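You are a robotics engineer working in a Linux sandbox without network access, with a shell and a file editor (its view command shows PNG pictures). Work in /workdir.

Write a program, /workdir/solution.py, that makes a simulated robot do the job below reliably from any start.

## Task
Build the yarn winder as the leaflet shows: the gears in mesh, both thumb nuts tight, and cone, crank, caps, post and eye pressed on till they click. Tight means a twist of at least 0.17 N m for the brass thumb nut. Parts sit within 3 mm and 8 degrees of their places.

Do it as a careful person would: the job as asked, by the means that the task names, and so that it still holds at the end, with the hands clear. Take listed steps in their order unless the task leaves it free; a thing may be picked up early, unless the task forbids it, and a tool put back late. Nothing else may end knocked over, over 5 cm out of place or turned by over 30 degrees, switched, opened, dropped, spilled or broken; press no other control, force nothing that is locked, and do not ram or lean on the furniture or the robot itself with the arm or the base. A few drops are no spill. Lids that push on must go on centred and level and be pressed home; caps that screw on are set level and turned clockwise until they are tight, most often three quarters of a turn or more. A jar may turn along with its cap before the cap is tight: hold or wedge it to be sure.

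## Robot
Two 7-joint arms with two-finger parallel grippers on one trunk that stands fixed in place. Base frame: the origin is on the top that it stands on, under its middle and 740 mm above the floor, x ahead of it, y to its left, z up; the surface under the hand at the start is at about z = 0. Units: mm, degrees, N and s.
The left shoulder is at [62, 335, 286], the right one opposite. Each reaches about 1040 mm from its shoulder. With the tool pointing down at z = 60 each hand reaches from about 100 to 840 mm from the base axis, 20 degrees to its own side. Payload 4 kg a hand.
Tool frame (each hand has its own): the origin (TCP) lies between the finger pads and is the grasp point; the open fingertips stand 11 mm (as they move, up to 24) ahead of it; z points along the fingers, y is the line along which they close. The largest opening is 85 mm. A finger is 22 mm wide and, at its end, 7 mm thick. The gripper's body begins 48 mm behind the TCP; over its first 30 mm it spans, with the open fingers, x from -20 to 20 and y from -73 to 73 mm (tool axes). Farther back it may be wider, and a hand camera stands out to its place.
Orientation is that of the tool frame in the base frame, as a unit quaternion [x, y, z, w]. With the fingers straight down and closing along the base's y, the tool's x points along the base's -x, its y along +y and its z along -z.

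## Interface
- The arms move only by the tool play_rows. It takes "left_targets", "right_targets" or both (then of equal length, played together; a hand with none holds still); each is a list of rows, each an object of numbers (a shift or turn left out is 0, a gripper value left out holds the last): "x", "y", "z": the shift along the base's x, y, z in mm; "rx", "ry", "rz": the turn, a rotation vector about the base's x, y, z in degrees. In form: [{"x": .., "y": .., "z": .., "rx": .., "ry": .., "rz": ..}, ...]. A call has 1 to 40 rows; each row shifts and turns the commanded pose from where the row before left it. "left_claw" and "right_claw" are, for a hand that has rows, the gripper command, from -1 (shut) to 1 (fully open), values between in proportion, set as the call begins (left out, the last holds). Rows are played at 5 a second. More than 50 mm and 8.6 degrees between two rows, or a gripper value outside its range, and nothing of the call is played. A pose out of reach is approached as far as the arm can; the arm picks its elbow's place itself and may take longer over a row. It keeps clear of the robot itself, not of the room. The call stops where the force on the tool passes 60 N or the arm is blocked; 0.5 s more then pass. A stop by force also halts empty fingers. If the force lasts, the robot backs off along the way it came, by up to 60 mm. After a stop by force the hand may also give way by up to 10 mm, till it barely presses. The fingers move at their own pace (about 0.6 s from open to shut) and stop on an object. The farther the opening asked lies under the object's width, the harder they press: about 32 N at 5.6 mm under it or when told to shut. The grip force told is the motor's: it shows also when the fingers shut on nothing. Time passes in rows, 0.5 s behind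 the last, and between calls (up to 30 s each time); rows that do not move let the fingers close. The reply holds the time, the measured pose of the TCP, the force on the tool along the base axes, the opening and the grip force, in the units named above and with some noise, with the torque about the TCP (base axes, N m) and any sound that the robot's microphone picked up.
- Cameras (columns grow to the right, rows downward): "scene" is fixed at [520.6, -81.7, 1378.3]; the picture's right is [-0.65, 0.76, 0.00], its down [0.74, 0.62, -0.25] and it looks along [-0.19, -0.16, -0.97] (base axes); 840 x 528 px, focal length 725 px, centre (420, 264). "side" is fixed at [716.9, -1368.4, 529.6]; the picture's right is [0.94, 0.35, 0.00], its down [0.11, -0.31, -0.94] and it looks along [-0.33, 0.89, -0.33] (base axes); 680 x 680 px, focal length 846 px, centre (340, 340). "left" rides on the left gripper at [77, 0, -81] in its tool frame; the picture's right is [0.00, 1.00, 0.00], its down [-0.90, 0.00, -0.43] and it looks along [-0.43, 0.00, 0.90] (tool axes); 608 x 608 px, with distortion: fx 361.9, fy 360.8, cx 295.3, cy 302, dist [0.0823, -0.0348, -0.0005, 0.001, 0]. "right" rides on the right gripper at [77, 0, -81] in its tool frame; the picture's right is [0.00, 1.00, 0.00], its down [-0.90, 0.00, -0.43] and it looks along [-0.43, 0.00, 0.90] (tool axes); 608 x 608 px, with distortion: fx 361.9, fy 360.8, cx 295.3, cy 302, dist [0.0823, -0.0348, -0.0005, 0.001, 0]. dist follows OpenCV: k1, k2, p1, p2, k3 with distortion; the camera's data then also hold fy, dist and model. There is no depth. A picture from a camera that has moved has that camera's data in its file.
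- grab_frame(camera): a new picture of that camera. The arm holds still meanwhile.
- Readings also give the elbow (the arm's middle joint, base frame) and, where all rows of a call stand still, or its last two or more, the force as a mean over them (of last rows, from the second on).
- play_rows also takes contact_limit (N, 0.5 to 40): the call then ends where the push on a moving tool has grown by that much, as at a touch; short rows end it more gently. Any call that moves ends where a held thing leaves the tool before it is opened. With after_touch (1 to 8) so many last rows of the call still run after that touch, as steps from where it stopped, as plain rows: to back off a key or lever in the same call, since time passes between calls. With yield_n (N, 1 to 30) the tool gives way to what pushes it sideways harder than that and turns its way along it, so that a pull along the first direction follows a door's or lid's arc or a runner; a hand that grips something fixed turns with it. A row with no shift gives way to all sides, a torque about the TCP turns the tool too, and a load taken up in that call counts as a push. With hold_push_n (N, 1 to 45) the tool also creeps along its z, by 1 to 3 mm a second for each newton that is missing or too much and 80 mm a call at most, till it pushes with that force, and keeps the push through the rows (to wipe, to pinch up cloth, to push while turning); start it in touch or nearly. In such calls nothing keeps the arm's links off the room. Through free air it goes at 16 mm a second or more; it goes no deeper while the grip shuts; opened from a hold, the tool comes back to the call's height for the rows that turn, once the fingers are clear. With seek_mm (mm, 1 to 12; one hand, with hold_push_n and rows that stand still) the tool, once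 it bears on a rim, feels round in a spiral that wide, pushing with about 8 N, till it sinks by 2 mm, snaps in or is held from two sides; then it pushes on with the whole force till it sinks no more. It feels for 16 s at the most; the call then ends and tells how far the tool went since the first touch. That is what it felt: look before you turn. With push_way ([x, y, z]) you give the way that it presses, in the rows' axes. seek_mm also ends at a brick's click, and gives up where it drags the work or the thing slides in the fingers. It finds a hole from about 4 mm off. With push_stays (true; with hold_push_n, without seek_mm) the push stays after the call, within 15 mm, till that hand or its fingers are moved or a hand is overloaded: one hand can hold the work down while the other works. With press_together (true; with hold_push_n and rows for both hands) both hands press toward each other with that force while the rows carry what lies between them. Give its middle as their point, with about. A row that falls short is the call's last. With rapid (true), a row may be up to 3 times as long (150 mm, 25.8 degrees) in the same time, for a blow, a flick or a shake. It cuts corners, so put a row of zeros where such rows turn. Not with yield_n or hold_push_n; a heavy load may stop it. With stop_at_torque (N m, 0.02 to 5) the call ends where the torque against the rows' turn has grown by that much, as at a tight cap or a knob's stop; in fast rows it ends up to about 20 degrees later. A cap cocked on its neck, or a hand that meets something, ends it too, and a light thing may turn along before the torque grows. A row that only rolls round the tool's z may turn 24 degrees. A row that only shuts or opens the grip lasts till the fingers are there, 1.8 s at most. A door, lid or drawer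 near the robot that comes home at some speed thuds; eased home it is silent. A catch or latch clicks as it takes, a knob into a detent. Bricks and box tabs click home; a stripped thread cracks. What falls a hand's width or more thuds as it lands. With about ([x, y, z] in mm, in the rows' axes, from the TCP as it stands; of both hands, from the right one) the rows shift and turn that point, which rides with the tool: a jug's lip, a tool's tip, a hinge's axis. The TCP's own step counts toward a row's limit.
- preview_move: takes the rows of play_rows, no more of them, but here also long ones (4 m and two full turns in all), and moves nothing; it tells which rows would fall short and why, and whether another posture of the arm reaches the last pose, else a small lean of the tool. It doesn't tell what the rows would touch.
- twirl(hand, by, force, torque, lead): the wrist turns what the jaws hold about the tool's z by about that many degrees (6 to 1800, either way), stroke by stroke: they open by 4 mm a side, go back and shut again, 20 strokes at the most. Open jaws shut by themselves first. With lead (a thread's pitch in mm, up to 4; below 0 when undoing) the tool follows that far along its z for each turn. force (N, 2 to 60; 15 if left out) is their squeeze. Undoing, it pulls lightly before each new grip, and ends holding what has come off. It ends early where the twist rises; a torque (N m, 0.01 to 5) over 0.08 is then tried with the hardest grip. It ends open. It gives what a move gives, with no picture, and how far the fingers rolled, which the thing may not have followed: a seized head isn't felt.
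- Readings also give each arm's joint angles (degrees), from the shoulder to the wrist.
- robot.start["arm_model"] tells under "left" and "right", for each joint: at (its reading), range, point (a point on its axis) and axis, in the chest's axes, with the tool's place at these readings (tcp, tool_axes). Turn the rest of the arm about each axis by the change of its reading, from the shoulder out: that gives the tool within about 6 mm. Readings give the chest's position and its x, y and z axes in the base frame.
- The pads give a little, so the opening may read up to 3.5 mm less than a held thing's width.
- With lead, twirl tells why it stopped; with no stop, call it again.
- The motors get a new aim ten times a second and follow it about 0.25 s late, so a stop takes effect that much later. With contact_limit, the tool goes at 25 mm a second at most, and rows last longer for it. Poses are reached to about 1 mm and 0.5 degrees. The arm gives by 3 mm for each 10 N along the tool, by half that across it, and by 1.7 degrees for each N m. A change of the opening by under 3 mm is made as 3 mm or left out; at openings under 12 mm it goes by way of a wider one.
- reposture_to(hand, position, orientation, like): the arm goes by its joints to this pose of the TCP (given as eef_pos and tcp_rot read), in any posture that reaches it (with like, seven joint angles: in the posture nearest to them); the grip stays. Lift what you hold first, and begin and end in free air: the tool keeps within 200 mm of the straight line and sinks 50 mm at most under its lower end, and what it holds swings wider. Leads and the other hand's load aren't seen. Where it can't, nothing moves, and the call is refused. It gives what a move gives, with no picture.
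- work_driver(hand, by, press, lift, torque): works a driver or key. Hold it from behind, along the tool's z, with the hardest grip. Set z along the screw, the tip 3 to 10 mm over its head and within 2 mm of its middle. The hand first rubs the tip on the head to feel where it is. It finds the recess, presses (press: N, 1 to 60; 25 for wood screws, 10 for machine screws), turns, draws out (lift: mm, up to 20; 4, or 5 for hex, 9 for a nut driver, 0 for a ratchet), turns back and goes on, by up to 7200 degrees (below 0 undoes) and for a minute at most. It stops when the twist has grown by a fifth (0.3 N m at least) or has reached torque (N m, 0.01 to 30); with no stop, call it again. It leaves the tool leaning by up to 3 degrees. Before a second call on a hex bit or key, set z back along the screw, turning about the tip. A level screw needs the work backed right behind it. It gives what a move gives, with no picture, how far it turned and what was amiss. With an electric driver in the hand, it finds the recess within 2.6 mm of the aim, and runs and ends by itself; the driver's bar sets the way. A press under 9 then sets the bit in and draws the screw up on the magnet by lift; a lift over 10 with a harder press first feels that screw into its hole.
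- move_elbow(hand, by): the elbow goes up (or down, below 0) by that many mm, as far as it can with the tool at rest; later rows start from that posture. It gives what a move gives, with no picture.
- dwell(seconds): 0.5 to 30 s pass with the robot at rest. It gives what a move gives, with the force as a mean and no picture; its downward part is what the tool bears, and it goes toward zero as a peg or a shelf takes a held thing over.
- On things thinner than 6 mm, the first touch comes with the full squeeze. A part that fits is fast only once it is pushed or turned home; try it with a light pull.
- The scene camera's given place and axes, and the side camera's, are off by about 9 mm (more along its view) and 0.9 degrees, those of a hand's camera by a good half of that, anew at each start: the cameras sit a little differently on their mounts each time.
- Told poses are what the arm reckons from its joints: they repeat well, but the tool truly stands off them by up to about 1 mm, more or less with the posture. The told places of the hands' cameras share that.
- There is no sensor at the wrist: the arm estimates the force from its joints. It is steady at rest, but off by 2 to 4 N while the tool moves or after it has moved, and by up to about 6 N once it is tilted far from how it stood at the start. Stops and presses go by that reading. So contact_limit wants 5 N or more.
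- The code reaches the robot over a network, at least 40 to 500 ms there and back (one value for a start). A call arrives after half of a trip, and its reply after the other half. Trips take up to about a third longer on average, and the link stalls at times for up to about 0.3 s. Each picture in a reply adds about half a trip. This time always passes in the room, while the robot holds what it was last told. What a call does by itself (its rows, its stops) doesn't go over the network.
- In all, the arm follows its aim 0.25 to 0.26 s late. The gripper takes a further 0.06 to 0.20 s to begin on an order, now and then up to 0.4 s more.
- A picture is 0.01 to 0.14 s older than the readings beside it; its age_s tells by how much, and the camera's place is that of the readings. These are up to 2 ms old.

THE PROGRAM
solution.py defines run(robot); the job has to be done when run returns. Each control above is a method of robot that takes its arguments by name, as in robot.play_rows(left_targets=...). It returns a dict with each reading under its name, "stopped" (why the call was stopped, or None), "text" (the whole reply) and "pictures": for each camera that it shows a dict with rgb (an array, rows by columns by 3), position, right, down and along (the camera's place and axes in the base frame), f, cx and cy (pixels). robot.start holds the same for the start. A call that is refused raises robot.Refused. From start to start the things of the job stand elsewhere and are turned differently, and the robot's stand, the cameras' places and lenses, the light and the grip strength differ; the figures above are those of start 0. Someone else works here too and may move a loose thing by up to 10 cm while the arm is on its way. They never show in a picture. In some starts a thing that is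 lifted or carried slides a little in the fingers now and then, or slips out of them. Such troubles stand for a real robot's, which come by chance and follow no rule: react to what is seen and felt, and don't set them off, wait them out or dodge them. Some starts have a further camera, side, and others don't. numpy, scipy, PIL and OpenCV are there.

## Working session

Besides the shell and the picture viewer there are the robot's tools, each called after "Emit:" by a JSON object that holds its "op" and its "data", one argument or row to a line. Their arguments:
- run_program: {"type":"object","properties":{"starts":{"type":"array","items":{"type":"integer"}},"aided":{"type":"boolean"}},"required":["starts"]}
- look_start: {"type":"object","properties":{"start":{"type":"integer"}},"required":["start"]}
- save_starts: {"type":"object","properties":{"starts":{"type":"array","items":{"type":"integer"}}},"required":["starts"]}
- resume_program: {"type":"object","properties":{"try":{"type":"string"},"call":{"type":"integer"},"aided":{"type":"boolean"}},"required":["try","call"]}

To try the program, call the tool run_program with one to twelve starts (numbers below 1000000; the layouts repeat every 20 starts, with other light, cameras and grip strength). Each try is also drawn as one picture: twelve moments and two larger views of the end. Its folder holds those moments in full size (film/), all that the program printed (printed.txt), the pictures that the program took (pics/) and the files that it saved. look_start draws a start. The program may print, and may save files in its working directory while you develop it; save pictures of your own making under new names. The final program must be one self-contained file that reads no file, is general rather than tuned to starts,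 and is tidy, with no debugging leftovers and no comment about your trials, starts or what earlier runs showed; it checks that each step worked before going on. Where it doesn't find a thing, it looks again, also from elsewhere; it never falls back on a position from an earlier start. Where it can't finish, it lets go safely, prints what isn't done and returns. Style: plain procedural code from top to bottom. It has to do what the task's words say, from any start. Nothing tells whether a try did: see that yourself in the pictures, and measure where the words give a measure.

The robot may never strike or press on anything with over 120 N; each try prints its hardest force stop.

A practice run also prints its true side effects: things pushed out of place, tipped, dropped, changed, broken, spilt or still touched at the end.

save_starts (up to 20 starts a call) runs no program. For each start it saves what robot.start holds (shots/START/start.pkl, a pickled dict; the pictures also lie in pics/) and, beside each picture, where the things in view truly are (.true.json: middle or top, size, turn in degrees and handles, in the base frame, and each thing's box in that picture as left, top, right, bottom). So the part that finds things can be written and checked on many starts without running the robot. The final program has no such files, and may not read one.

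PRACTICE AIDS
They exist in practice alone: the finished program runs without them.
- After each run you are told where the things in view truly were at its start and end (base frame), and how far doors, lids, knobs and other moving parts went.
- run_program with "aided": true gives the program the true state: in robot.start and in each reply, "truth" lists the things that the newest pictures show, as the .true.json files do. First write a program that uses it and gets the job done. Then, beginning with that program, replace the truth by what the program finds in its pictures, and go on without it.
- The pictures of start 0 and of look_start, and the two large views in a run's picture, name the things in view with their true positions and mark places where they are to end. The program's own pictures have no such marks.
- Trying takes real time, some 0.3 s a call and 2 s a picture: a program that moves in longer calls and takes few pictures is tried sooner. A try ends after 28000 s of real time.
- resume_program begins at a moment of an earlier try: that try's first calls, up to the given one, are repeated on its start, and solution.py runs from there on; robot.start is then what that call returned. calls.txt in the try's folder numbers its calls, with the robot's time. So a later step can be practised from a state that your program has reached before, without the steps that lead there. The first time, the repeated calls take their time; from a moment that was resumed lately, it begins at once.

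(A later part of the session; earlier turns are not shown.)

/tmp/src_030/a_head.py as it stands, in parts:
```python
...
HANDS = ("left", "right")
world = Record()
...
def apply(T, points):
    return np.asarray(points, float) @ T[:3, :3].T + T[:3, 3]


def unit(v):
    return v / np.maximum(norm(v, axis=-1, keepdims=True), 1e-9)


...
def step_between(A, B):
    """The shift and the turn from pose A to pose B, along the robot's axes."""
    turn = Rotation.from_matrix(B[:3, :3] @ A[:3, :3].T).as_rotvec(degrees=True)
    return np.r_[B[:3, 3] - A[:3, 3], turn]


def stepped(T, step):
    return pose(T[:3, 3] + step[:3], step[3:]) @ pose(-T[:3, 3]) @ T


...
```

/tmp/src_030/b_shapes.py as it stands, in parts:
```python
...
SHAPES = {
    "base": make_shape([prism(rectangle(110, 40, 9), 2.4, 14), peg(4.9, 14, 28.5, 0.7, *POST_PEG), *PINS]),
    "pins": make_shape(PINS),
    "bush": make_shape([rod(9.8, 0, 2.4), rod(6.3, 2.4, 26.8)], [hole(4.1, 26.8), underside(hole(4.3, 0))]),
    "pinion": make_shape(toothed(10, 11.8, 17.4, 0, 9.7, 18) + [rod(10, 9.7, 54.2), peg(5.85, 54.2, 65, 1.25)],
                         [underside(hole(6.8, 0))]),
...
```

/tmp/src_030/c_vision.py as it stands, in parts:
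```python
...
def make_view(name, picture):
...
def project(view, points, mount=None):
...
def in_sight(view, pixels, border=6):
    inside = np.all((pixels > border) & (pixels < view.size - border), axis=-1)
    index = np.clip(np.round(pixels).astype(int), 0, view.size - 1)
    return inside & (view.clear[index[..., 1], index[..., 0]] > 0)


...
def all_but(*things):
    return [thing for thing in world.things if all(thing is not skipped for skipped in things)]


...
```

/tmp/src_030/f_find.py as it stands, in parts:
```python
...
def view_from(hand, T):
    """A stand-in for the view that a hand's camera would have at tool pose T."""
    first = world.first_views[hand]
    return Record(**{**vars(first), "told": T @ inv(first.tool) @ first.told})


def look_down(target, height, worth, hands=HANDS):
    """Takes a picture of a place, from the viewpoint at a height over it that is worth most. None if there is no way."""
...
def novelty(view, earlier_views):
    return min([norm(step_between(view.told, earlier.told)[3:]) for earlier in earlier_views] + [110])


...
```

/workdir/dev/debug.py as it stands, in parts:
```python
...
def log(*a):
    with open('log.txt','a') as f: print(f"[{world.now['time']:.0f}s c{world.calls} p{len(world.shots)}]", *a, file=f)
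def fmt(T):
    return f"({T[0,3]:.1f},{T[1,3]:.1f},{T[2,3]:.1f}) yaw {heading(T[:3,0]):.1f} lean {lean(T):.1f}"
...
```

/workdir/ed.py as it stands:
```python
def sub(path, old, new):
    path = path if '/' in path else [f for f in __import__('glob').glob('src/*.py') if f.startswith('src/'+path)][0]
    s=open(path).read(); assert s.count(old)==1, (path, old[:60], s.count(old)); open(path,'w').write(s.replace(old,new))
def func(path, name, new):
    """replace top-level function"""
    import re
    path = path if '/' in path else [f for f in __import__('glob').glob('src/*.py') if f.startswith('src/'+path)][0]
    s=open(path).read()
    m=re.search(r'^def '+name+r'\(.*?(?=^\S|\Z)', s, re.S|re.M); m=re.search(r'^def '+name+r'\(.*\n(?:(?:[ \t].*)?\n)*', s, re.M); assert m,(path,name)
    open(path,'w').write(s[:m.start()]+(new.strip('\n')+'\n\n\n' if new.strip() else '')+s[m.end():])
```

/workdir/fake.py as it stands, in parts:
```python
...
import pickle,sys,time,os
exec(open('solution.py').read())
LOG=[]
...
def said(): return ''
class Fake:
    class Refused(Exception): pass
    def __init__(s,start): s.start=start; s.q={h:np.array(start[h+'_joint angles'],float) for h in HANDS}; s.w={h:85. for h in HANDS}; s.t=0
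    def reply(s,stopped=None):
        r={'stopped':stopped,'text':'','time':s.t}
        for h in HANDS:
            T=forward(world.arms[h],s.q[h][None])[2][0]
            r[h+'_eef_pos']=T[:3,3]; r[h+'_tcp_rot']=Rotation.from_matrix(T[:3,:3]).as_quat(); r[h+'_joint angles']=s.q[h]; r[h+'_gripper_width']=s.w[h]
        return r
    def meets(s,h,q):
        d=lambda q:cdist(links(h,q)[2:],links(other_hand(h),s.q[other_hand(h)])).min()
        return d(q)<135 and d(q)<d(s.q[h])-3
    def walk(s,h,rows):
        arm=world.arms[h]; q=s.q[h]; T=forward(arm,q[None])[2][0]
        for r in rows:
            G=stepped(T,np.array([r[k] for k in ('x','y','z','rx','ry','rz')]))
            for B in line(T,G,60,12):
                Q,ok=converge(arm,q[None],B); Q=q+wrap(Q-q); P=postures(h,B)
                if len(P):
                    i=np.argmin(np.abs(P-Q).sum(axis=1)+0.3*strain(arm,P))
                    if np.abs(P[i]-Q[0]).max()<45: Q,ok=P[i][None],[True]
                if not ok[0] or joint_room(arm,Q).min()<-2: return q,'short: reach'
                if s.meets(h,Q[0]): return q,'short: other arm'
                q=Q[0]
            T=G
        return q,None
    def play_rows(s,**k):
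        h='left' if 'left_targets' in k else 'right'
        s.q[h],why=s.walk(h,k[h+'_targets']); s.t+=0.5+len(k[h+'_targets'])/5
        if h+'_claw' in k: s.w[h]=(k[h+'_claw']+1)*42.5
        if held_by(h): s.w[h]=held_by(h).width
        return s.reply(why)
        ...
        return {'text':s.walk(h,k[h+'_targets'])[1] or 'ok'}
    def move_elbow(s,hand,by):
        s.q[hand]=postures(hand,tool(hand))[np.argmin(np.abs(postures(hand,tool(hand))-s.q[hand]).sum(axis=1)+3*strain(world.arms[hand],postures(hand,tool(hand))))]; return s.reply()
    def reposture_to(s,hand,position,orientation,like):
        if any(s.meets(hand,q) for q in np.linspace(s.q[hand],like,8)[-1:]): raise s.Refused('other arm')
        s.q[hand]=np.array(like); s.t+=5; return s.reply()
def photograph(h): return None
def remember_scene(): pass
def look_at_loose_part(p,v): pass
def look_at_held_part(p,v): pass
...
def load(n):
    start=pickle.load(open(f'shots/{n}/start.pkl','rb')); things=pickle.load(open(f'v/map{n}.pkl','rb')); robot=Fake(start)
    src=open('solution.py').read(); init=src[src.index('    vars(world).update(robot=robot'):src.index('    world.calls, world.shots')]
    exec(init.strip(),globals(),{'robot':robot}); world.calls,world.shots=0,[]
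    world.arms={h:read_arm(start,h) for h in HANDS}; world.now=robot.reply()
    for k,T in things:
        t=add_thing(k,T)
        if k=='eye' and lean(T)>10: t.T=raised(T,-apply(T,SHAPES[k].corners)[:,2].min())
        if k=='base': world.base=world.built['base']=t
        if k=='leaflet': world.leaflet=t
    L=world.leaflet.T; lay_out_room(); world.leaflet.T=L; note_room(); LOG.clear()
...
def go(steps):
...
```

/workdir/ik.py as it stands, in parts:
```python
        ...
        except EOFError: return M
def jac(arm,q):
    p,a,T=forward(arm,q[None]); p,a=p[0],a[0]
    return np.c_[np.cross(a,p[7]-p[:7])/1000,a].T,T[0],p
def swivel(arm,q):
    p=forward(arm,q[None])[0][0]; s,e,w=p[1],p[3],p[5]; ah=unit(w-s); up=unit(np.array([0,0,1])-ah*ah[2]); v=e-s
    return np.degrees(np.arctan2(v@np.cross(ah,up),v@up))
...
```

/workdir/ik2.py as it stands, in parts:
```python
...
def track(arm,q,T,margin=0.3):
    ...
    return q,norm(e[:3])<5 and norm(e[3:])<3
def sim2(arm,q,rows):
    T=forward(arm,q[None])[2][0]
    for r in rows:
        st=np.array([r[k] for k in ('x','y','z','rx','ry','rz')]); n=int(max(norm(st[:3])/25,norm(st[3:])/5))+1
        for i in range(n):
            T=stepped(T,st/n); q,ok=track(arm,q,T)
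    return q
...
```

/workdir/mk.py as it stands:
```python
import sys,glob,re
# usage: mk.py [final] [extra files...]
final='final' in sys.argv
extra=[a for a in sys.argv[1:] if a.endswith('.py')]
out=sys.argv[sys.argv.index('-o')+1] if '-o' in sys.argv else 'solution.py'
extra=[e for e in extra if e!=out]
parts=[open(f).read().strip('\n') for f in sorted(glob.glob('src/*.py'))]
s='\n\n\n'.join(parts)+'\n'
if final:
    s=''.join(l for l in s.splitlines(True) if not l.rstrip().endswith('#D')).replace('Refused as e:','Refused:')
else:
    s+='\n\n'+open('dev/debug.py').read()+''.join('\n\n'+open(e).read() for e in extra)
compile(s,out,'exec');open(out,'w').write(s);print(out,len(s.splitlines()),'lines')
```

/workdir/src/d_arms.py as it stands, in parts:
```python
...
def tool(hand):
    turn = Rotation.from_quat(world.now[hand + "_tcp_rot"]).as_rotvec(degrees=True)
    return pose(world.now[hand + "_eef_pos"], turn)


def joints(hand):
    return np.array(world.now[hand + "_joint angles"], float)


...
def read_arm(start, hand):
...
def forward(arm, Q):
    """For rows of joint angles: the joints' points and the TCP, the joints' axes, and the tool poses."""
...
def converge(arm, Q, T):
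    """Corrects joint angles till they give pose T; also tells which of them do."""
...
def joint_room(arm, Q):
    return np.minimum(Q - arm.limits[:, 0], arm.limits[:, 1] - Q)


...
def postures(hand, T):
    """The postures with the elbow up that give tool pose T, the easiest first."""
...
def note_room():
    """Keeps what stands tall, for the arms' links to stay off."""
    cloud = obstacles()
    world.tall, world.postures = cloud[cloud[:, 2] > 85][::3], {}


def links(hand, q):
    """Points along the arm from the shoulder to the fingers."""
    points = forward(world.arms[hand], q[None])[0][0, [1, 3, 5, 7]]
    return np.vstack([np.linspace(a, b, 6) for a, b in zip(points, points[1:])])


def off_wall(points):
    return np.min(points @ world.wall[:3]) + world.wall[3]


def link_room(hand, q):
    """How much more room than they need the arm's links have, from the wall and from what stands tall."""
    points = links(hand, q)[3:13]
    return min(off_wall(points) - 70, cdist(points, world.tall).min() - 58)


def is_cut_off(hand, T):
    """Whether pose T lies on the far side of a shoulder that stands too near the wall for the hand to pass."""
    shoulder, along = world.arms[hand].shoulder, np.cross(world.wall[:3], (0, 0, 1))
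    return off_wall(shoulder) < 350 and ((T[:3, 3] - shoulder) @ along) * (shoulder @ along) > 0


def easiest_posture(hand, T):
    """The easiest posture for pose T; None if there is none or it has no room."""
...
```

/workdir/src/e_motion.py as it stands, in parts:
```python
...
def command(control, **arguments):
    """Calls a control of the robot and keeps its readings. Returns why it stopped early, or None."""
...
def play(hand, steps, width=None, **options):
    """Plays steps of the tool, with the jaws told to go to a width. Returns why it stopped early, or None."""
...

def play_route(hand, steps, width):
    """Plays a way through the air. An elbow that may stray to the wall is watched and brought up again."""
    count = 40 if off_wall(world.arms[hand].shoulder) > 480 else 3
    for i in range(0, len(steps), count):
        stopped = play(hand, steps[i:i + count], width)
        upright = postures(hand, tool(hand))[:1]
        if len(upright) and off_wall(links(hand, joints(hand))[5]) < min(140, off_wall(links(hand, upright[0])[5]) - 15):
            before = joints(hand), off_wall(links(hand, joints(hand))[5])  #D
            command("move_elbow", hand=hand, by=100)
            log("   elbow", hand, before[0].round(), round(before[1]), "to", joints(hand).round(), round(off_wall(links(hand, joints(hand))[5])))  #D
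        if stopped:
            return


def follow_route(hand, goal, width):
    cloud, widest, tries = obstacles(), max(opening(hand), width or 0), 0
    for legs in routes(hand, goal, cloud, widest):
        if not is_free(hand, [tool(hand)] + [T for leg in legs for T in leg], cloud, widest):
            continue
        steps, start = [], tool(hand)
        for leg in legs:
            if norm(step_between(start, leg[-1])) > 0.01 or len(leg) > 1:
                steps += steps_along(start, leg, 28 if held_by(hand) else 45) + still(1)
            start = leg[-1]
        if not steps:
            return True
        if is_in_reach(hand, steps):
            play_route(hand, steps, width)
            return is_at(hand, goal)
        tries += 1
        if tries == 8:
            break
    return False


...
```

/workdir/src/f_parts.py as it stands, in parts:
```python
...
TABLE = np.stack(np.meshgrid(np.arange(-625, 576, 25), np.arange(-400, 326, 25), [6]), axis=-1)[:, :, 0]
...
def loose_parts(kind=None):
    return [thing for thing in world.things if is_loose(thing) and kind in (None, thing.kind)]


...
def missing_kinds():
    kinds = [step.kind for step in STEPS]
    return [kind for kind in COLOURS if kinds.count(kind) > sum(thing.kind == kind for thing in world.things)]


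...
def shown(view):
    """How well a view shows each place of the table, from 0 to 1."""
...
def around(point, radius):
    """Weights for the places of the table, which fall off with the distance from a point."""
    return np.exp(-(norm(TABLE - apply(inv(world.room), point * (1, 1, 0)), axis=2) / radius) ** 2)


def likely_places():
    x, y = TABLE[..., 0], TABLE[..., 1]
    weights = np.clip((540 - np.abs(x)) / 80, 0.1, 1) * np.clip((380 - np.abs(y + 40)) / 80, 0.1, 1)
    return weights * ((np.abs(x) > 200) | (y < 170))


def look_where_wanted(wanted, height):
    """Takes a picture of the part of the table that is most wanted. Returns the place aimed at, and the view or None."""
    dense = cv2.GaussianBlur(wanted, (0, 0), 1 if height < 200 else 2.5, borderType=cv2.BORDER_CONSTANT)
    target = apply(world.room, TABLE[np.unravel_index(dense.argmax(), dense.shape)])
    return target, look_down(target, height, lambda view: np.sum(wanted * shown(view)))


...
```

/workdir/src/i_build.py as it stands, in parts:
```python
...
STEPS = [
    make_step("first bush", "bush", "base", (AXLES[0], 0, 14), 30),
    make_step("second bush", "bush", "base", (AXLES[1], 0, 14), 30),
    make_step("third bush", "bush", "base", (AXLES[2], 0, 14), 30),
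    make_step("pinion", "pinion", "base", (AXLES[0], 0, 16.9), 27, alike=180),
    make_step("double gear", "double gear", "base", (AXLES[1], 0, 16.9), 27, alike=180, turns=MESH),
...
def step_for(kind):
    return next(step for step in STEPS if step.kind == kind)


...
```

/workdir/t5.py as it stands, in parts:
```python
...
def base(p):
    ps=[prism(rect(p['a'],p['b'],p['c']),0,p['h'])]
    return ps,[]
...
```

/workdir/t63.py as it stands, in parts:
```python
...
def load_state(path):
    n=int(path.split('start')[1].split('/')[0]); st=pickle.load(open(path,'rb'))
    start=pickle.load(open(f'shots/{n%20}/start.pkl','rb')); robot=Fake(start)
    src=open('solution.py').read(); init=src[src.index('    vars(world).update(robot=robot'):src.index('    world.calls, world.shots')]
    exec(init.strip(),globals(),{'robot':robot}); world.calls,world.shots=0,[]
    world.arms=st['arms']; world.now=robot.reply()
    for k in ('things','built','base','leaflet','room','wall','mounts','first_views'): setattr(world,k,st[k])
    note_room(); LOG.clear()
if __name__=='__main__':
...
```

```bash
cd /workdir && python3 - <<'EOF'
s=open('fake.py').read()
a=s.index('    def walk(s,h,rows):'); b=s.index('    def play_rows(s')
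s=s[:a]+'''    def walk(s,h,rows,real=False):
        arm=world.arms[h]; q=s.q[h]; T=forward(arm,q[None])[2][0]
        for r in rows:
            st=np.array([r[k] for k in ('x','y','z','rx','ry','rz')]); n=int(max(norm(st[:3])/46,norm(st[3:])/9))+1; S=T
            for i in range(n):
                T=stepped(S,st*(i+1)/n); p,ok=track(arm,q,T)
                if not ok: return q,'short: reach'
                if s.meets(h,p): return q,'short: other arm'
                q=p
                if real: s.watch(h,q)
        return q,None
    def watch(s,h,q):
        pts=links(h,q)[3:13]; w,t=off_wall(pts),cdist(pts,world.tall).min(); low=links(h,q)[3:10,2].min()
        for k,v in (('wall',w),('tall',t),('low',low)):
            if v<s.worst.get(k,(1e9,))[0]: s.worst[k]=(round(v),h[0],q.round().astype(int).tolist(),next((l[5:].split(' call')[0] for l in LOG[::-1] if l.startswith('STEP')),''))
'''+s[b:]
s=s.replace("s.w={h:85. for h in HANDS}; s.t=0","s.w={h:85. for h in HANDS}; s.t=0; s.worst={}; s.elbows=0")
s=s.replace("s.q[h],why=s.walk(h,k[h+'_targets']);","s.q[h],why=s.walk(h,k[h+'_targets'],True);")
a=s.index('    def move_elbow(s'); b=s.index('    def reposture_to')
s=s[:a]+'''    def move_elbow(s,hand,by):
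        arm=world.arms[hand]; q=s.q[hand]; T=forward(arm,q[None])[2][0]; z=lambda q:forward(arm,q[None])[0][0,3,2]; z0=z(q); s.elbows+=1
        for i in range(200):
            n=np.linalg.svd(jac(arm,q)[0])[2][-1]*2; p=max((q+n,q-n),key=z); p=track(arm,p,T)[0]
            if z(p)<z(q)+0.05 or joint_room(arm,p[None]).min()<1 or z(q)>z0+by: break
            q=p; s.watch(hand,q)
        s.q[hand]=q; s.t+=1.5; return s.reply()
'''+s[b:]
s=s.replace("class Fake:",'''def jac(arm,q):
    p,a,T=forward(arm,q[None]); p,a=p[0],a[0]
    return np.c_[np.cross(a,p[7]-p[:7])/1000,a].T,T[0],p
'''+open('ik2.py').read().split('\n',1)[1].split('def sim2')[0]+"class Fake:")
s=s.replace("def photograph(h): return None","def photograph(h): return view_from(h,tool(h)) if h in HANDS and world.first_views else None")
s=s.replace("""{cnt or ''}\"""","""{cnt or ''} elbows {world.robot.elbows} worst {[(k,v) if v[0]<{'wall':75,'tall':62,'low':130}[k] else v[0] for k,v in world.robot.worst.items()]}\"""")
open('fake.py','w').write(s)
EOF
cat > t65.py <<'EOF'
exec(open("t63.py").read().split("if __name__=='__main__':\n    load_state")[0])
def fake_survey(n):
    LOG.append('STEP survey 0 call'); parts=loose_parts(); world.things=all_but(*parts); note_room(); fails=0
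    for hand in sorted(HANDS, key=lambda hand: abs(norm(world.arms[hand].shoulder - world.base.T[:3, 3]) - 520)):
        views=[]
        def worth(view):
            corners = in_sight(view, project(view, apply(world.base.T, SHAPES["base"].hulls[0])), 25)
            return (0.05 + corners.mean()) * novelty(view, views)
        for i in range(3):
            v=look_down(world.base.T[:3,3],135,worth,[hand]); views+=[v] if v else []; fails+=v is None
    wanted=likely_places()
    for i in range(n):
        target,view=look_where_wanted(wanted,250); fails+=view is None
        wanted*=(1-0.5*around(target,90))*(1-0.8*shown(view) if view else 1)
    world.things+=parts; note_room(); return fails
def state_of(n):
    import glob
    c=[p for p in sorted(glob.glob('runs/*/state_first_bush*.pkl')) if int(p.split('start')[1].split('/')[0])%20==n]
    return c[-1] if c else None
if __name__=='__main__':
  for a in sys.argv[1:]:
    p=a if a.endswith('pkl') else state_of(int(a)) if a.isdigit() else f'runs/{a}/state_first_bush_0.pkl'
    if not p: print(a,'no state'); continue
    load_state(p); f=fake_survey(int(os.environ.get('SURVEY',8))); t=world.robot.t
    print(a,missing_kinds() or '',f'survey fails {f} t {t:.0f}',go([s for s in STEPS if s.name not in world.built and s.kind not in missing_kinds() and not (s.on!='base' and step_for(s.on).kind in missing_kinds())]),flush=True)
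EOF
python3 - <<'EOF'
import glob
for n in range(20): print(n,[p for p in sorted(glob.glob('/workdir/runs/*/state_first_bush*.pkl')) if int(p.split('start')[1].split('/')[0])%20==n][-1:])
EOF
time OMP_NUM_THREADS=1 timeout 500 python3 t65.py 19
```

```text
0 ['/workdir/runs/025_start0/state_first_bush_0.pkl']
1 ['/workdir/runs/027_start41/state_first_bush_0.pkl']
2 ['/workdir/runs/025_start2/state_first_bush_0.pkl']
3 ['/workdir/runs/031_start3/state_first_bush_0.pkl']
4 ['/workdir/runs/030_start104/state_first_bush_0.pkl']
5 ['/workdir/runs/026_start45/state_first_bush_2.pkl']
6 ['/workdir/runs/029_start66/state_first_bush_0.pkl']
7 ['/workdir/runs/026_start47/state_first_bush_2.pkl']
8 ['/workdir/runs/026_start48/state_first_bush_0.pkl']
9 ['/workdir/runs/030_start109/state_first_bush_0.pkl']
10 ['/workdir/runs/026_start50/state_first_bush_0.pkl']
11 ['/workdir/runs/029_start71/state_first_bush_1.pkl']
12 ['/workdir/runs/030_start112/state_first_bush_0.pkl']
13 ['/workdir/runs/028_start53/state_first_bush_0.pkl']
14 ['/workdir/runs/030_start114/state_first_bush_0.pkl']
15 ['/workdir/runs/030_start115/state_first_bush_1.pkl']
16 ['/workdir/runs/030_start116/state_first_bush_0.pkl']
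17 ['/workdir/runs/031_start117/state_first_bush_0.pkl']
18 ['/workdir/runs/031_start118/state_first_bush_0.pkl']
19 ['/workdir/runs/031_start19/state_first_bush_0.pkl']
19  survey fails 0 t 122 OK cpu 64 t 464 prev-short 2 repost 1 detours {'bush': 1, 'platter': 1, 'cone': 1, 'crank': 1, 'eye': 1}  elbows 3 worst [82, 87, 303]
real	1m15.122s
user	1m14.959s
sys	0m0.144s
```

```bash
cd /workdir && cat > all.sh <<'EOF'
#!/bin/bash
# usage: all.sh tag layouts...
tag=$1; shift; mkdir -p /tmp/all_$tag; cp solution.py /tmp/all_$tag/solution.py
export SOL=/tmp/all_$tag/solution.py
printf '%s\n' "$@" | OMP_NUM_THREADS=1 xargs -P 2 -I{} sh -c "timeout 900 python3 t65.py {} > /tmp/all_$tag/{}.txt 2>&1"
EOF
chmod +x all.sh; sed -i "s/exec(open('solution.py').read())/SOL=os.environ.get('SOL','solution.py'); exec(open(SOL).read())/; s/src=open('solution.py').read()/src=open(SOL).read()/" fake.py; sed -i "s/src=open('solution.py').read()/src=open(SOL).read()/" t63.py; (./all.sh a 18 14 7 11 0 8 17 10 1 2 3 4 5 6 9 12 13 15 16 > /dev/null 2>&1 &) ; sleep 420; cat /tmp/all_a/*.txt
```

```text
Traceback (most recent call last):
  File "/workdir/t65.py", line 24, in <module>
    load_state(p); f=fake_survey(int(os.environ.get('SURVEY',8))); t=world.robot.t
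    ~~~~~~~~~~^^^
  File "<string>", line 9, in load_state
  File "<string>", line 36, in reply
  File "<string>", line 469, in forward
AttributeError: 'types.SimpleNamespace' object has no attribute 'crosses'
14  survey fails 0 t 104 OK cpu 117 t 504 prev-short 0 repost 0 detours {'bush': 1, 'double gear': 1, 'drive gear': 1, 'nut': 1, 'cone': 1, 'green cap': 1, 'crank': 1, 'end cap': 1, 'eye': 1}  elbows 1 worst [103, ('tall', (2, 'r', [111, 84, 82, 112, -39, 65, -70], 'cone 0')), 229]
18  survey fails 0 t 132 OK cpu 72 t 551 prev-short 0 repost 2 detours {'bush': 1, 'cone': 1, 'crank': 1, 'eye': 1}  elbows 3 worst [108, ('tall', (3, 'l', [121, 63, 22, 76, 20, 77, -137], 'cone 0')), 313]
Traceback (most recent call last):
  File "/workdir/t65.py", line 24, in <module>
    load_state(p); f=fake_survey(int(os.environ.get('SURVEY',8))); t=world.robot.t
    ~~~~~~~~~~^^^
  File "<string>", line 9, in load_state
  File "<string>", line 36, in reply
  File "<string>", line 469, in forward
AttributeError: 'types.SimpleNamespace' object has no attribute 'crosses'
Traceback (most recent call last):
  File "/workdir/t65.py", line 24, in <module>
    load_state(p); f=fake_survey(int(os.environ.get('SURVEY',8))); t=world.robot.t
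    ~~~~~~~~~~^^^
  File "<string>", line 9, in load_state
  File "<string>", line 36, in reply
  File "<string>", line 469, in forward
AttributeError: 'types.SimpleNamespace' object has no attribute 'crosses'
```

```bash
cd /workdir && pkill -f all.sh; pkill xargs; pkill -f t65.py; cat /tmp/all_a/*.txt | grep survey; python3 - <<'EOF'
s=open('t63.py').read()
s=s.replace("world.arms=st['arms'];","world.arms=st['arms'] if hasattr(st['arms']['left'],'crosses') else {h:read_arm(start,h) for h in HANDS};")
s=s.replace("setattr(world,k,st[k])","setattr(world,k,st[k])\n    world.first_views={name: make_view(name, start['pictures'][name]) for name in ('scene', *HANDS)}")
open('t63.py','w').write(s)
EOF
cat > t69.py <<'EOF'
exec(open("t65.py").read().split("if __name__=='__main__':\n  for")[0])
for n,h,q in ((14,'right',[111, 84, 82, 112, -39, 65, -70]),(18,'left',[121, 63, 22, 76, 20, 77, -137])):
    load_state(state_of(n)); pts=links(h,np.array(q,float)); d=cdist(pts[3:13],world.tall); i,j=np.unravel_index(d.argmin(),d.shape)
    print(pts[[0,5,11,17]].round(), pts[3+i],world.tall[j],[ (t.kind) for t in world.things if cdist(apply(t.T,SHAPES[t.kind].cloud),world.tall[j:j+1]).min()<1], fmt(world.leaflet.T), [fmt(p.T) for p in loose_parts('cone')])
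EOF
python3 t69.py
```

```text
    load_state(p); f=fake_survey(int(os.environ.get('SURVEY',8))); t=world.robot.t
14  survey fails 0 t 104 OK cpu 117 t 504 prev-short 0 repost 0 detours {'bush': 1, 'double gear': 1, 'drive gear': 1, 'nut': 1, 'cone': 1, 'green cap': 1, 'crank': 1, 'end cap': 1, 'eye': 1}  elbows 1 worst [103, ('tall', (2, 'r', [111, 84, 82, 112, -39, 65, -70], 'cone 0')), 229]
18  survey fails 0 t 132 OK cpu 72 t 551 prev-short 0 repost 2 detours {'bush': 1, 'cone': 1, 'crank': 1, 'eye': 1}  elbows 3 worst [108, ('tall', (3, 'l', [121, 63, 22, 76, 20, 77, -137], 'cone 0')), 313]
    load_state(p); f=fake_survey(int(os.environ.get('SURVEY',8))); t=world.robot.t
    load_state(p); f=fake_survey(int(os.environ.get('SURVEY',8))); t=world.robot.t
[[  65. -328.  286.]
 [ -80.   65.  323.]
 [ 229.   64.  264.]
 [ 325. -146.   59.]] [-51.1 -13.5 316. ] [-52.6 -15.  316.1] ['pole'] (589.4,-192.8,-0.2) yaw -45.0 lean 0.0 ['(360.1,-179.6,21.2) yaw 124.4 lean 95.7']
[[  64.  327.  286.]
 [-129.    5.  475.]
 [-138. -220.  255.]
 [  86. -132.   60.]] [-128.8    4.8  474.6] [-128.8    3.5  475.6] ['pole'] (474.6,11.1,-0.4) yaw -43.0 lean 0.0 ['(140.0,-108.0,20.8) yaw -158.5 lean 95.7']
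```

```bash
cd /workdir && cp -r src /tmp/src_031 && cat > /tmp/e2.py <<'EOF'
from ed import *
func('e_','play_route','''def swivel(hand, q):
    """By what angle the elbow has swung away from its highest place."""
    shoulder, elbow, wrist = links(hand, q)[[0, 5, 11]]
    hinge, level = (unit(np.cross(wrist - shoulder, way)) for way in (elbow - shoulder, (0, 0, 1)))
    return np.degrees(np.arccos(np.clip(hinge @ level, -1, 1)))


def allowed_swivel(hand, q):
    return 30 if link_room(hand, q) > 70 else 10


def raise_elbow(hand):
    if swivel(hand, joints(hand)) > 0.7 * allowed_swivel(hand, joints(hand)):
        before = joints(hand), swivel(hand, joints(hand)), tool(hand)  #D
        command("move_elbow", hand=hand, by=200)
        log("   elbow", hand, before[0].round(), round(before[1]), "to", joints(hand).round(), round(swivel(hand, joints(hand))), step_between(before[2], tool(hand)))  #D


def steps_till_elbow_strays(hand, steps):
    """The arm follows steps with the least motion of its joints, and so lets its elbow sink to one side."""
    Q, T, at_first = joints(hand)[None], tool(hand), swivel(hand, joints(hand))
    for count, step in enumerate(steps):
        T = stepped(T, step)
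        Q = converge(world.arms[hand], Q, T)[0]
        allowed = allowed_swivel(hand, Q[0])
        if 2 <= count < len(steps) - 2 and swivel(hand, Q[0]) > max(allowed, at_first + allowed / 2):
            return count
    return len(steps)


def play_route(hand, steps, width):
    """Plays a way through the air, with halts to bring the elbow up again."""
    while steps:
        count = steps_till_elbow_strays(hand, steps)
        if play(hand, steps[:count], width):
            return
        steps = steps[count:]
        if steps:
            raise_elbow(hand)
''')
sub('e_','''def follow_route(hand, goal, width):
''','''def follow_route(hand, goal, width):
    raise_elbow(hand)
''')
EOF
python3 /tmp/e2.py; python3 mk.py; time ./all.sh b 18 14; cat /tmp/all_b/*.txt
```

```text
solution.py 2510 lines
14  survey fails 0 t 98 OK cpu 217 t 527 prev-short 2 repost 0 detours {'bush': 1, 'double gear': 1, 'drive gear': 1, 'nut': 1, 'cone': 1, 'green cap': 1, 'crank': 1, 'end cap': 1, 'eye': 1}  elbows 23 worst [103, 90, 225]
18  survey fails 0 t 126 OK cpu 126 t 533 prev-short 0 repost 2 detours {'bush': 1, 'cone': 1, 'crank': 1, 'eye': 1}  elbows 25 worst [104, ('tall', (5, 'l', [116, 65, 11, 75, 27, 77, -145], 'cone 0')), 317]
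real	4m2.924s
user	6m29.931s
sys	0m0.957s
```

```bash
cd /workdir && ps aux --sort=-%cpu | head -5; cat > /tmp/e3.py <<'EOF'
from ed import *
func('d_','easiest_posture','''def easiest_posture(hand, T):
    """The easiest posture for pose T; None if there is none, or if it or the one with the highest elbow has no room."""
    key = (hand, (T * (50, 50, 50, 0.5)).round().astype(int).tobytes())
    if key not in world.postures:
        Q, world.postures[key] = [] if is_cut_off(hand, T) else postures(hand, T), None
        if len(Q) and all(link_room(hand, Q[i]) > 0 for i in {0, forward(world.arms[hand], Q)[0][:, 3, 2].argmax()}):
            world.postures[key] = Q[0]
    return world.postures[key]
''')
EOF
python3 /tmp/e3.py; python3 mk.py
```

```text
USER       PID %CPU %MEM    VSZ   RSS TTY      STAT START   TIME COMMAND
root        51  0.8  0.0      0     0 ?        S    Dec25   7:36 [kswapd0]
root      9155  0.2  0.0      0     0 ?        I    09:01   0:06 [kdamond.0]
root         1  0.2  0.3  64528 12628 ?        S<Ll Dec25   2:11 /process_api --firecracker-init --addr 0.0.0.0:2024 --max-ws-buffer-size 32768 --block-local-connections --log-vsock-port 5002 --control-vsock-port 5001 --listen-vsock-port 2024 --tcp-readiness-only --auth-required
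solution.py 2511 lines
```

```bash
cd /workdir && cat > /tmp/e4.py <<'EOF'
from ed import *
func('f_parts','likely_places','''def likely_places():
    x, y = TABLE[..., 0], TABLE[..., 1]
    weights = np.clip((540 - np.abs(x)) / 80, 0.1, 1) * np.clip((380 - np.abs(y + 40)) / 80, 0.1, 1)
    for thing in world.things:
        if thing.kind in ("pole", "foot"):
            weights *= around(thing.T[:3, 3], 70) < 0.4
    return weights * ((np.abs(x) > 200) | (y < 170))
''')
EOF
python3 /tmp/e4.py; python3 mk.py; time OMP_NUM_THREADS=1 python3 t65.py 18
```

```text
solution.py 2514 lines
18  survey fails 0 t 109 OK cpu 87 t 517 prev-short 0 repost 0 detours {'bush': 1, 'cone': 1, 'crank': 1, 'eye': 1}  elbows 26 worst [104, 86, 324]
real	1m52.258s
user	1m51.897s
sys	0m0.336s
```

```bash
cd /workdir && sed -i 's/-P 2/-P ${P:-2}/' all.sh && (P=1 nice -n 19 ./all.sh c 8 10 1 2 3 4 5 6 9 12 13 15 > /dev/null 2>&1 &); sleep 1; echo started
```

```text
started
```

Emit:
{"op": "run_program", "data": {
  "starts": [134,136,137,138,139,127,131,120]
}}

```text
start 134: the program ran to its end; ended at 1732 s after 739 calls; force stops 0; side effects: none; picture: runs/032_start134/film.png
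truly, at the start (base frame, mm): brass bush middle [276.0, -239.0, 14.0], turned -99.0 degrees; brass bush middle [339.0, -321.0, 14.0], turned 76.0 degrees; brass bush middle [397.0, -116.0, 14.0], turned 35.0 degrees; blue pinion middle [328.0, -28.0, 33.0], turned 2.0 degrees; white double gear middle [181.0, -246.0, 19.0], turned -42.0 degrees; green drive gear middle [729.0, -623.0, 33.0], turned 80.0 degrees; black spacer middle [543.0, -504.0, 16.0], turned -155.0 degrees; black spacer middle [422.0, -395.0, 16.0], turned 28.0 degrees; grey bridge plate middle [561.0, -235.0, 16.0], turned -45.0 degrees; white crank grip middle [491.0, -134.0, 12.0], turned -47.0 degrees; blue platter middle [196.0, -101.0, 14.0], turned 13.0 degrees; brass thumb nut middle [708.0, -351.0, 7.0], turned 160.0 degrees; brass thumb nut middle [824.0, -308.0, 7.0], turned -72.0 degrees; purple crank middle [691.0, -482.0, 12.0], turned -80.0 degrees; black end cap middle [776.0, -437.0, 7.0], turned 141.0 degrees; white yarn cone middle [339.0, -148.0, 17.0], turned 124.0 degrees
truly, at the end (base frame, mm): brass bush middle [509.0, -341.0, 28.0], turned -39.0 degrees; brass bush middle [480.0, -310.0, 28.0], turned 167.0 degrees; brass bush middle [453.0, -283.0, 28.0], turned -41.0 degrees; blue pinion middle [453.0, -283.0, 50.0], turned -40.0 degrees; white double gear middle [481.0, -311.0, 36.0], turned 133.0 degrees; green drive gear middle [510.0, -341.0, 50.0], turned 135.0 degrees; black spacer middle [432.0, -260.0, 30.0], turned 174.0 degrees; black spacer middle [539.0, -371.0, 30.0], turned -17.0 degrees; grey bridge plate middle [486.0, -315.0, 50.0], turned -46.0 degrees; white crank grip middle [535.0, -366.0, 96.0], turned 27.0 degrees; blue platter middle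 [454.0, -283.0, 86.0], turned -40.0 degrees; brass thumb nut middle [432.0, -260.0, 61.0], turned -90.0 degrees; brass thumb nut middle [539.0, -371.0, 61.0], turned 27.0 degrees; purple crank middle [521.0, -353.0, 94.0], turned -45.0 degrees; black end cap middle [535.0, -367.0, 115.0], turned -158.0 degrees; white yarn cone middle [454.0, -283.0, 122.0], turned -89.0 degrees
first bush: the bush slipped out of the fingers
second nut: the nut slipped out of the fingers
The yarn winder is built.

start 136: the program ran to its end; ended at 1748 s after 672 calls; force stops 0; side effects: none; picture: runs/032_start136/film.png
truly, at the start (base frame, mm): brass bush middle [318.0, -5.0, 14.0], turned -51.0 degrees; brass bush middle [315.0, -496.0, 14.0], turned -153.0 degrees; brass bush middle [450.0, -343.0, 14.0], turned -6.0 degrees; blue pinion middle [492.0, -69.0, 33.0], turned -142.0 degrees; white double gear middle [223.0, 150.0, 19.0], turned -91.0 degrees; green drive gear middle [467.0, -412.0, 33.0], turned -133.0 degrees; black spacer middle [414.0, -509.0, 16.0], turned 115.0 degrees; black spacer middle [251.0, -242.0, 16.0], turned 164.0 degrees; grey bridge plate middle [475.0, -214.0, 16.0], turned -89.0 degrees; white crank grip middle [286.0, -350.0, 12.0], turned -153.0 degrees; blue platter middle [280.0, -106.0, 14.0], turned -94.0 degrees; brass thumb nut middle [200.0, -287.0, 7.0], turned 163.0 degrees; brass thumb nut middle [260.0, -200.0, 7.0], turned 80.0 degrees; purple crank middle [350.0, -426.0, 12.0], turned 119.0 degrees; black end cap middle [427.0, -571.0, 7.0], turned 86.0 degrees; white yarn cone middle [202.0, 29.0, 17.0], turned 62.0 degrees
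truly, at the end (base frame, mm): brass bush middle [372.0, -210.0, 28.0], turned 169.0 degrees; brass bush middle [371.0, -252.0, 28.0], turned 101.0 degrees; brass bush middle [372.0, -171.0, 28.0], turned -59.0 degrees; blue pinion middle [372.0, -171.0, 50.0], turned -94.0 degrees; white double gear middle [372.0, -210.0, 36.0], turned -85.0 degrees; green drive gear middle [370.0, -253.0, 50.0], turned -95.0 degrees; black spacer middle [373.0, -140.0, 30.0], turned 99.0 degrees; black spacer middle [369.0, -294.0, 30.0], turned 164.0 degrees; grey bridge plate middle [371.0, -217.0, 50.0], turned -91.0 degrees; white crank grip middle [367.0, -288.0, 96.0], turned 123.0 degrees; blue platter middle [372.0, -171.0, 86.0], turned 86.0 degrees; brass thumb nut middle [369.0, -294.0, 61.0], turned 21.0 degrees; brass thumb nut middle [373.0, -141.0, 61.0], turned 101.0 degrees; purple crank middle [369.0, -269.0, 94.0], turned -95.0 degrees; black end cap middle [367.0, -288.0, 115.0], turned -50.0 degrees; white yarn cone middle [372.0, -171.0, 122.0], turned -101.0 degrees
end cap: a part is not where it was
The yarn winder is built.

start 137: the program ran to its end; ended at 1900 s after 774 calls; force stops 0; side effects: none; picture: runs/032_start137/film.png
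truly, at the start (base frame, mm): brass bush middle [276.0, 225.0, 14.0], turned 137.0 degrees; brass bush middle [165.0, 243.0, 14.0], turned 151.0 degrees; brass bush middle [132.0, 164.0, 14.0], turned 136.0 degrees; blue pinion middle [86.0, 55.0, 33.0], turned -72.0 degrees; white double gear middle [185.0, 340.0, 19.0], turned -46.0 degrees; green drive gear middle [211.0, -143.0, 33.0], turned -19.0 degrees; black spacer middle [264.0, -293.0, 16.0], turned -12.0 degrees; black spacer middle [368.0, -152.0, 16.0], turned -59.0 degrees; grey bridge plate middle [330.0, 37.0, 16.0], turned -90.0 degrees; white crank grip middle [316.0, -87.0, 12.0], turned -127.0 degrees; blue platter middle [276.0, 382.0, 14.0], turned -16.0 degrees; brass thumb nut middle [368.0, -250.0, 7.0], turned 1.0 degrees; brass thumb nut middle [190.0, -253.0, 7.0], turned -91.0 degrees; purple crank middle [123.0, -24.0, 12.0], turned 165.0 degrees; black end cap middle [239.0, -231.0, 7.0], turned -84.0 degrees; white yarn cone middle [-32.0, 208.0, 17.0], turned 30.0 degrees
truly, at the end (base frame, mm): brass bush middle [220.0, 81.0, 28.0], turned 27.0 degrees; brass bush middle [219.0, 0.0, 28.0], turned 93.0 degrees; brass bush middle [219.0, 42.0, 28.0], turned 32.0 degrees; blue pinion middle [220.0, 81.0, 50.0], turned -119.0 degrees; white double gear middle [219.0, 42.0, 36.0], turned -76.0 degrees; green drive gear middle [219.0, -1.0, 50.0], turned -95.0 degrees; black spacer middle [219.0, -42.0, 30.0], turned 78.0 degrees; black spacer middle [220.0, 112.0, 30.0], turned 16.0 degrees; grey bridge plate middle [220.0, 35.0, 50.0], turned -90.0 degrees; white crank grip middle [216.0, -36.0, 96.0], turned 145.0 degrees; blue platter middle [220.0, 81.0, 86.0], turned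 151.0 degrees; brass thumb nut middle [220.0, 112.0, 61.0], turned 92.0 degrees; brass thumb nut middle [219.0, -42.0, 61.0], turned 170.0 degrees; purple crank middle [218.0, -17.0, 94.0], turned -95.0 degrees; black end cap middle [216.0, -37.0, 115.0], turned 83.0 degrees; white yarn cone middle [220.0, 81.0, 122.0], turned 20.0 degrees
double gear: a part is not where it was
The yarn winder is built.

start 138: the program ran to its end; ended at 1556 s after 635 calls; force stops 0; side effects: none; picture: runs/032_start138/film.png
truly, at the start (base frame, mm): brass bush middle [316.0, -194.0, 14.0], turned -21.0 degrees; brass bush middle [89.0, -45.0, 14.0], turned 162.0 degrees; brass bush middle [447.0, -274.0, 14.0], turned -67.0 degrees; blue pinion middle [271.0, 108.0, 33.0], turned -109.0 degrees; white double gear middle [51.0, 166.0, 19.0], turned -162.0 degrees; green drive gear middle [546.0, -371.0, 33.0], turned 127.0 degrees; black spacer middle [218.0, -92.0, 16.0], turned -150.0 degrees; black spacer middle [420.0, -221.0, 16.0], turned 6.0 degrees; grey bridge plate middle [419.0, -23.0, 16.0], turned -45.0 degrees; white crank grip middle [649.0, -328.0, 12.0], turned -93.0 degrees; blue platter middle [153.0, 24.0, 14.0], turned -23.0 degrees; brass thumb nut middle [519.0, -172.0, 7.0], turned -135.0 degrees; brass thumb nut middle [375.0, -295.0, 7.0], turned 105.0 degrees; purple crank middle [722.0, -159.0, 12.0], turned -154.0 degrees; black end cap middle [417.0, -76.0, 7.0], turned -31.0 degrees; white yarn cone middle [105.0, -123.0, 17.0], turned -158.0 degrees
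truly, at the end (base frame, mm): brass bush middle [337.0, -98.0, 28.0], turned 55.0 degrees; brass bush middle [366.0, -128.0, 28.0], turned 54.0 degrees; brass bush middle [311.0, -69.0, 28.0], turned 10.0 degrees; blue pinion middle [311.0, -69.0, 50.0], turned -69.0 degrees; white double gear middle [337.0, -98.0, 36.0], turned 143.0 degrees; green drive gear middle [367.0, -128.0, 50.0], turned 131.0 degrees; black spacer middle [395.0, -158.0, 30.0], turned 89.0 degrees; black spacer middle [289.0, -46.0, 30.0], turned 49.0 degrees; grey bridge plate middle [342.0, -103.0, 50.0], turned -47.0 degrees; white crank grip middle [391.0, -155.0, 96.0], turned 12.0 degrees; blue platter middle [311.0, -69.0, 86.0], turned -69.0 degrees; brass thumb nut middle [289.0, -47.0, 61.0], turned 129.0 degrees; brass thumb nut middle [395.0, -158.0, 61.0], turned 54.0 degrees; purple crank middle [378.0, -141.0, 94.0], turned -48.0 degrees; black end cap middle [391.0, -155.0, 115.0], turned -95.0 degrees; white yarn cone middle [311.0, -69.0, 122.0], turned 180.0 degrees
The yarn winder is built.

start 139: the program ran to its end; ended at 1517 s after 618 calls; force stops 0; side effects: none; picture: runs/032_start139/film.png
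truly, at the start (base frame, mm): brass bush middle [336.0, -209.0, 14.0], turned 163.0 degrees; brass bush middle [262.0, -278.0, 14.0], turned 108.0 degrees; brass bush middle [671.0, -330.0, 14.0], turned -56.0 degrees; blue pinion middle [436.0, -134.0, 33.0], turned -48.0 degrees; white double gear middle [297.0, 3.0, 19.0], turned 60.0 degrees; green drive gear middle [491.0, -475.0, 33.0], turned -60.0 degrees; black spacer middle [638.0, -507.0, 16.0], turned -88.0 degrees; black spacer middle [676.0, -552.0, 16.0], turned 178.0 degrees; grey bridge plate middle [561.0, -235.0, 16.0], turned -45.0 degrees; white crank grip middle [592.0, -617.0, 12.0], turned 13.0 degrees; blue platter middle [173.0, -325.0, 14.0], turned 53.0 degrees; brass thumb nut middle [662.0, -388.0, 7.0], turned -44.0 degrees; brass thumb nut middle [426.0, -422.0, 7.0], turned -76.0 degrees; purple crank middle [697.0, -670.0, 12.0], turned 134.0 degrees; black end cap middle [736.0, -394.0, 7.0], turned -133.0 degrees; white yarn cone middle [232.0, -110.0, 17.0], turned -64.0 degrees
truly, at the end (base frame, mm): brass bush middle [479.0, -311.0, 28.0], turned 30.0 degrees; brass bush middle [508.0, -340.0, 28.0], turned 79.0 degrees; brass bush middle [452.0, -283.0, 28.0], turned -79.0 degrees; blue pinion middle [452.0, -283.0, 50.0], turned -65.0 degrees; white double gear middle [478.0, -311.0, 36.0], turned 143.0 degrees; green drive gear middle [509.0, -341.0, 50.0], turned -48.0 degrees; black spacer middle [537.0, -370.0, 30.0], turned -58.0 degrees; black spacer middle [430.0, -261.0, 30.0], turned 27.0 degrees; grey bridge plate middle [484.0, -316.0, 50.0], turned -46.0 degrees; white crank grip middle [533.0, -368.0, 96.0], turned -150.0 degrees; blue platter middle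 [452.0, -283.0, 86.0], turned -65.0 degrees; brass thumb nut middle [430.0, -261.0, 61.0], turned 155.0 degrees; brass thumb nut middle [538.0, -371.0, 61.0], turned 130.0 degrees; purple crank middle [520.0, -353.0, 94.0], turned -48.0 degrees; black end cap middle [533.0, -368.0, 115.0], turned 151.0 degrees; white yarn cone middle [452.0, -283.0, 122.0], turned 120.0 degrees
first nut: the nut slipped out of the fingers
The yarn winder is built.

start 127: the program ran to its end; ended at 2324 s after 958 calls; force stops 0; side effects: none; picture: runs/032_start127/film.png
truly, at the start (base frame, mm): brass bush middle [281.0, -16.0, 14.0], turned 50.0 degrees; brass bush middle [480.0, -138.0, 14.0], turned 58.0 degrees; brass bush middle [678.0, -396.0, 14.0], turned -105.0 degrees; blue pinion middle [420.0, 46.0, 33.0], turned -155.0 degrees; white double gear middle [89.0, -184.0, 19.0], turned 109.0 degrees; green drive gear middle [622.0, -464.0, 33.0], turned 89.0 degrees; black spacer middle [369.0, -456.0, 16.0], turned -71.0 degrees; black spacer middle [753.0, -502.0, 16.0], turned 108.0 degrees; grey bridge plate middle [563.0, -237.0, 16.0], turned -40.0 degrees; white crank grip middle [662.0, -559.0, 12.0], turned -49.0 degrees; blue platter middle [271.0, -368.0, 14.0], turned 92.0 degrees; brass thumb nut middle [858.0, -479.0, 7.0], turned 108.0 degrees; brass thumb nut middle [569.0, -612.0, 7.0], turned -12.0 degrees; purple crank middle [460.0, -469.0, 12.0], turned -178.0 degrees; black end cap middle [404.0, -368.0, 7.0], turned 137.0 degrees; white yarn cone middle [312.0, -214.0, 17.0], turned 3.0 degrees
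truly, at the end (base frame, mm): brass bush middle [509.0, -340.0, 28.0], turned -145.0 degrees; brass bush middle [481.0, -310.0, 28.0], turned -107.0 degrees; brass bush middle [455.0, -281.0, 28.0], turned -72.0 degrees; blue pinion middle [455.0, -281.0, 50.0], turned 116.0 degrees; white double gear middle [481.0, -310.0, 36.0], turned -17.0 degrees; green drive gear middle [510.0, -341.0, 50.0], turned 138.0 degrees; black spacer middle [434.0, -259.0, 30.0], turned -179.0 degrees; black spacer middle [538.0, -371.0, 30.0], turned -75.0 degrees; grey bridge plate middle [486.0, -315.0, 50.0], turned -47.0 degrees; white crank grip middle [537.0, -364.0, 96.0], turned -156.0 degrees; blue platter middle [455.0, -281.0, 86.0], turned -155.0 degrees; brass thumb nut middle [538.0, -371.0, 61.0], turned -95.0 degrees; brass thumb nut middle [433.0, -258.0, 61.0], turned 84.0 degrees; purple crank middle [522.0, -352.0, 94.0], turned -42.0 degrees; black end cap middle [537.0, -365.0, 115.0], turned -166.0 degrees; white yarn cone middle [455.0, -281.0, 122.0], turned 134.0 degrees
pinion: the pinion slipped out of the fingers
The yarn winder is built.

start 131: the program ran to its end; ended at 1649 s after 689 calls; force stops 0; side effects: none; picture: runs/032_start131/film.png
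truly, at the start (base frame, mm): brass bush middle [630.0, -366.0, 14.0], turned 85.0 degrees; brass bush middle [468.0, -508.0, 14.0], turned -3.0 degrees; brass bush middle [774.0, -364.0, 14.0], turned -110.0 degrees; blue pinion middle [259.0, -329.0, 33.0], turned 50.0 degrees; white double gear middle [210.0, -374.0, 19.0], turned -136.0 degrees; green drive gear middle [711.0, -656.0, 33.0], turned 175.0 degrees; black spacer middle [454.0, -113.0, 16.0], turned 128.0 degrees; black spacer middle [449.0, -181.0, 16.0], turned -157.0 degrees; grey bridge plate middle [563.0, -241.0, 16.0], turned -47.0 degrees; white crank grip middle [373.0, -183.0, 12.0], turned -72.0 degrees; blue platter middle [158.0, -108.0, 14.0], turned -12.0 degrees; brass thumb nut middle [657.0, -460.0, 7.0], turned -46.0 degrees; brass thumb nut middle [630.0, -543.0, 7.0], turned 32.0 degrees; purple crank middle [734.0, -550.0, 12.0], turned -68.0 degrees; black end cap middle [694.0, -394.0, 7.0], turned 105.0 degrees; white yarn cone middle [283.0, -16.0, 17.0], turned -65.0 degrees
truly, at the end (base frame, mm): brass bush middle [453.0, -281.0, 28.0], turned 115.0 degrees; brass bush middle [480.0, -309.0, 28.0], turned -114.0 degrees; brass bush middle [509.0, -339.0, 28.0], turned 153.0 degrees; blue pinion middle [452.0, -281.0, 50.0], turned 120.0 degrees; white double gear middle [480.0, -309.0, 36.0], turned 147.0 degrees; green drive gear middle [510.0, -340.0, 50.0], turned 127.0 degrees; black spacer middle [431.0, -260.0, 30.0], turned 141.0 degrees; black spacer middle [538.0, -369.0, 30.0], turned 67.0 degrees; grey bridge plate middle [485.0, -314.0, 50.0], turned -46.0 degrees; white crank grip middle [531.0, -368.0, 96.0], turned -55.0 degrees; blue platter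 middle [452.0, -281.0, 86.0], turned 29.0 degrees; brass thumb nut middle [431.0, -259.0, 61.0], turned 24.0 degrees; brass thumb nut middle [538.0, -370.0, 61.0], turned 115.0 degrees; purple crank middle [519.0, -353.0, 94.0], turned -53.0 degrees; black end cap middle [531.0, -369.0, 115.0], turned -30.0 degrees; white yarn cone middle [452.0, -281.0, 122.0], turned 102.0 degrees
third bush: the grip on the bush failed
third bush: a part is not where it was
The yarn winder is built.

start 120: the simulator could not run this start; take another
```

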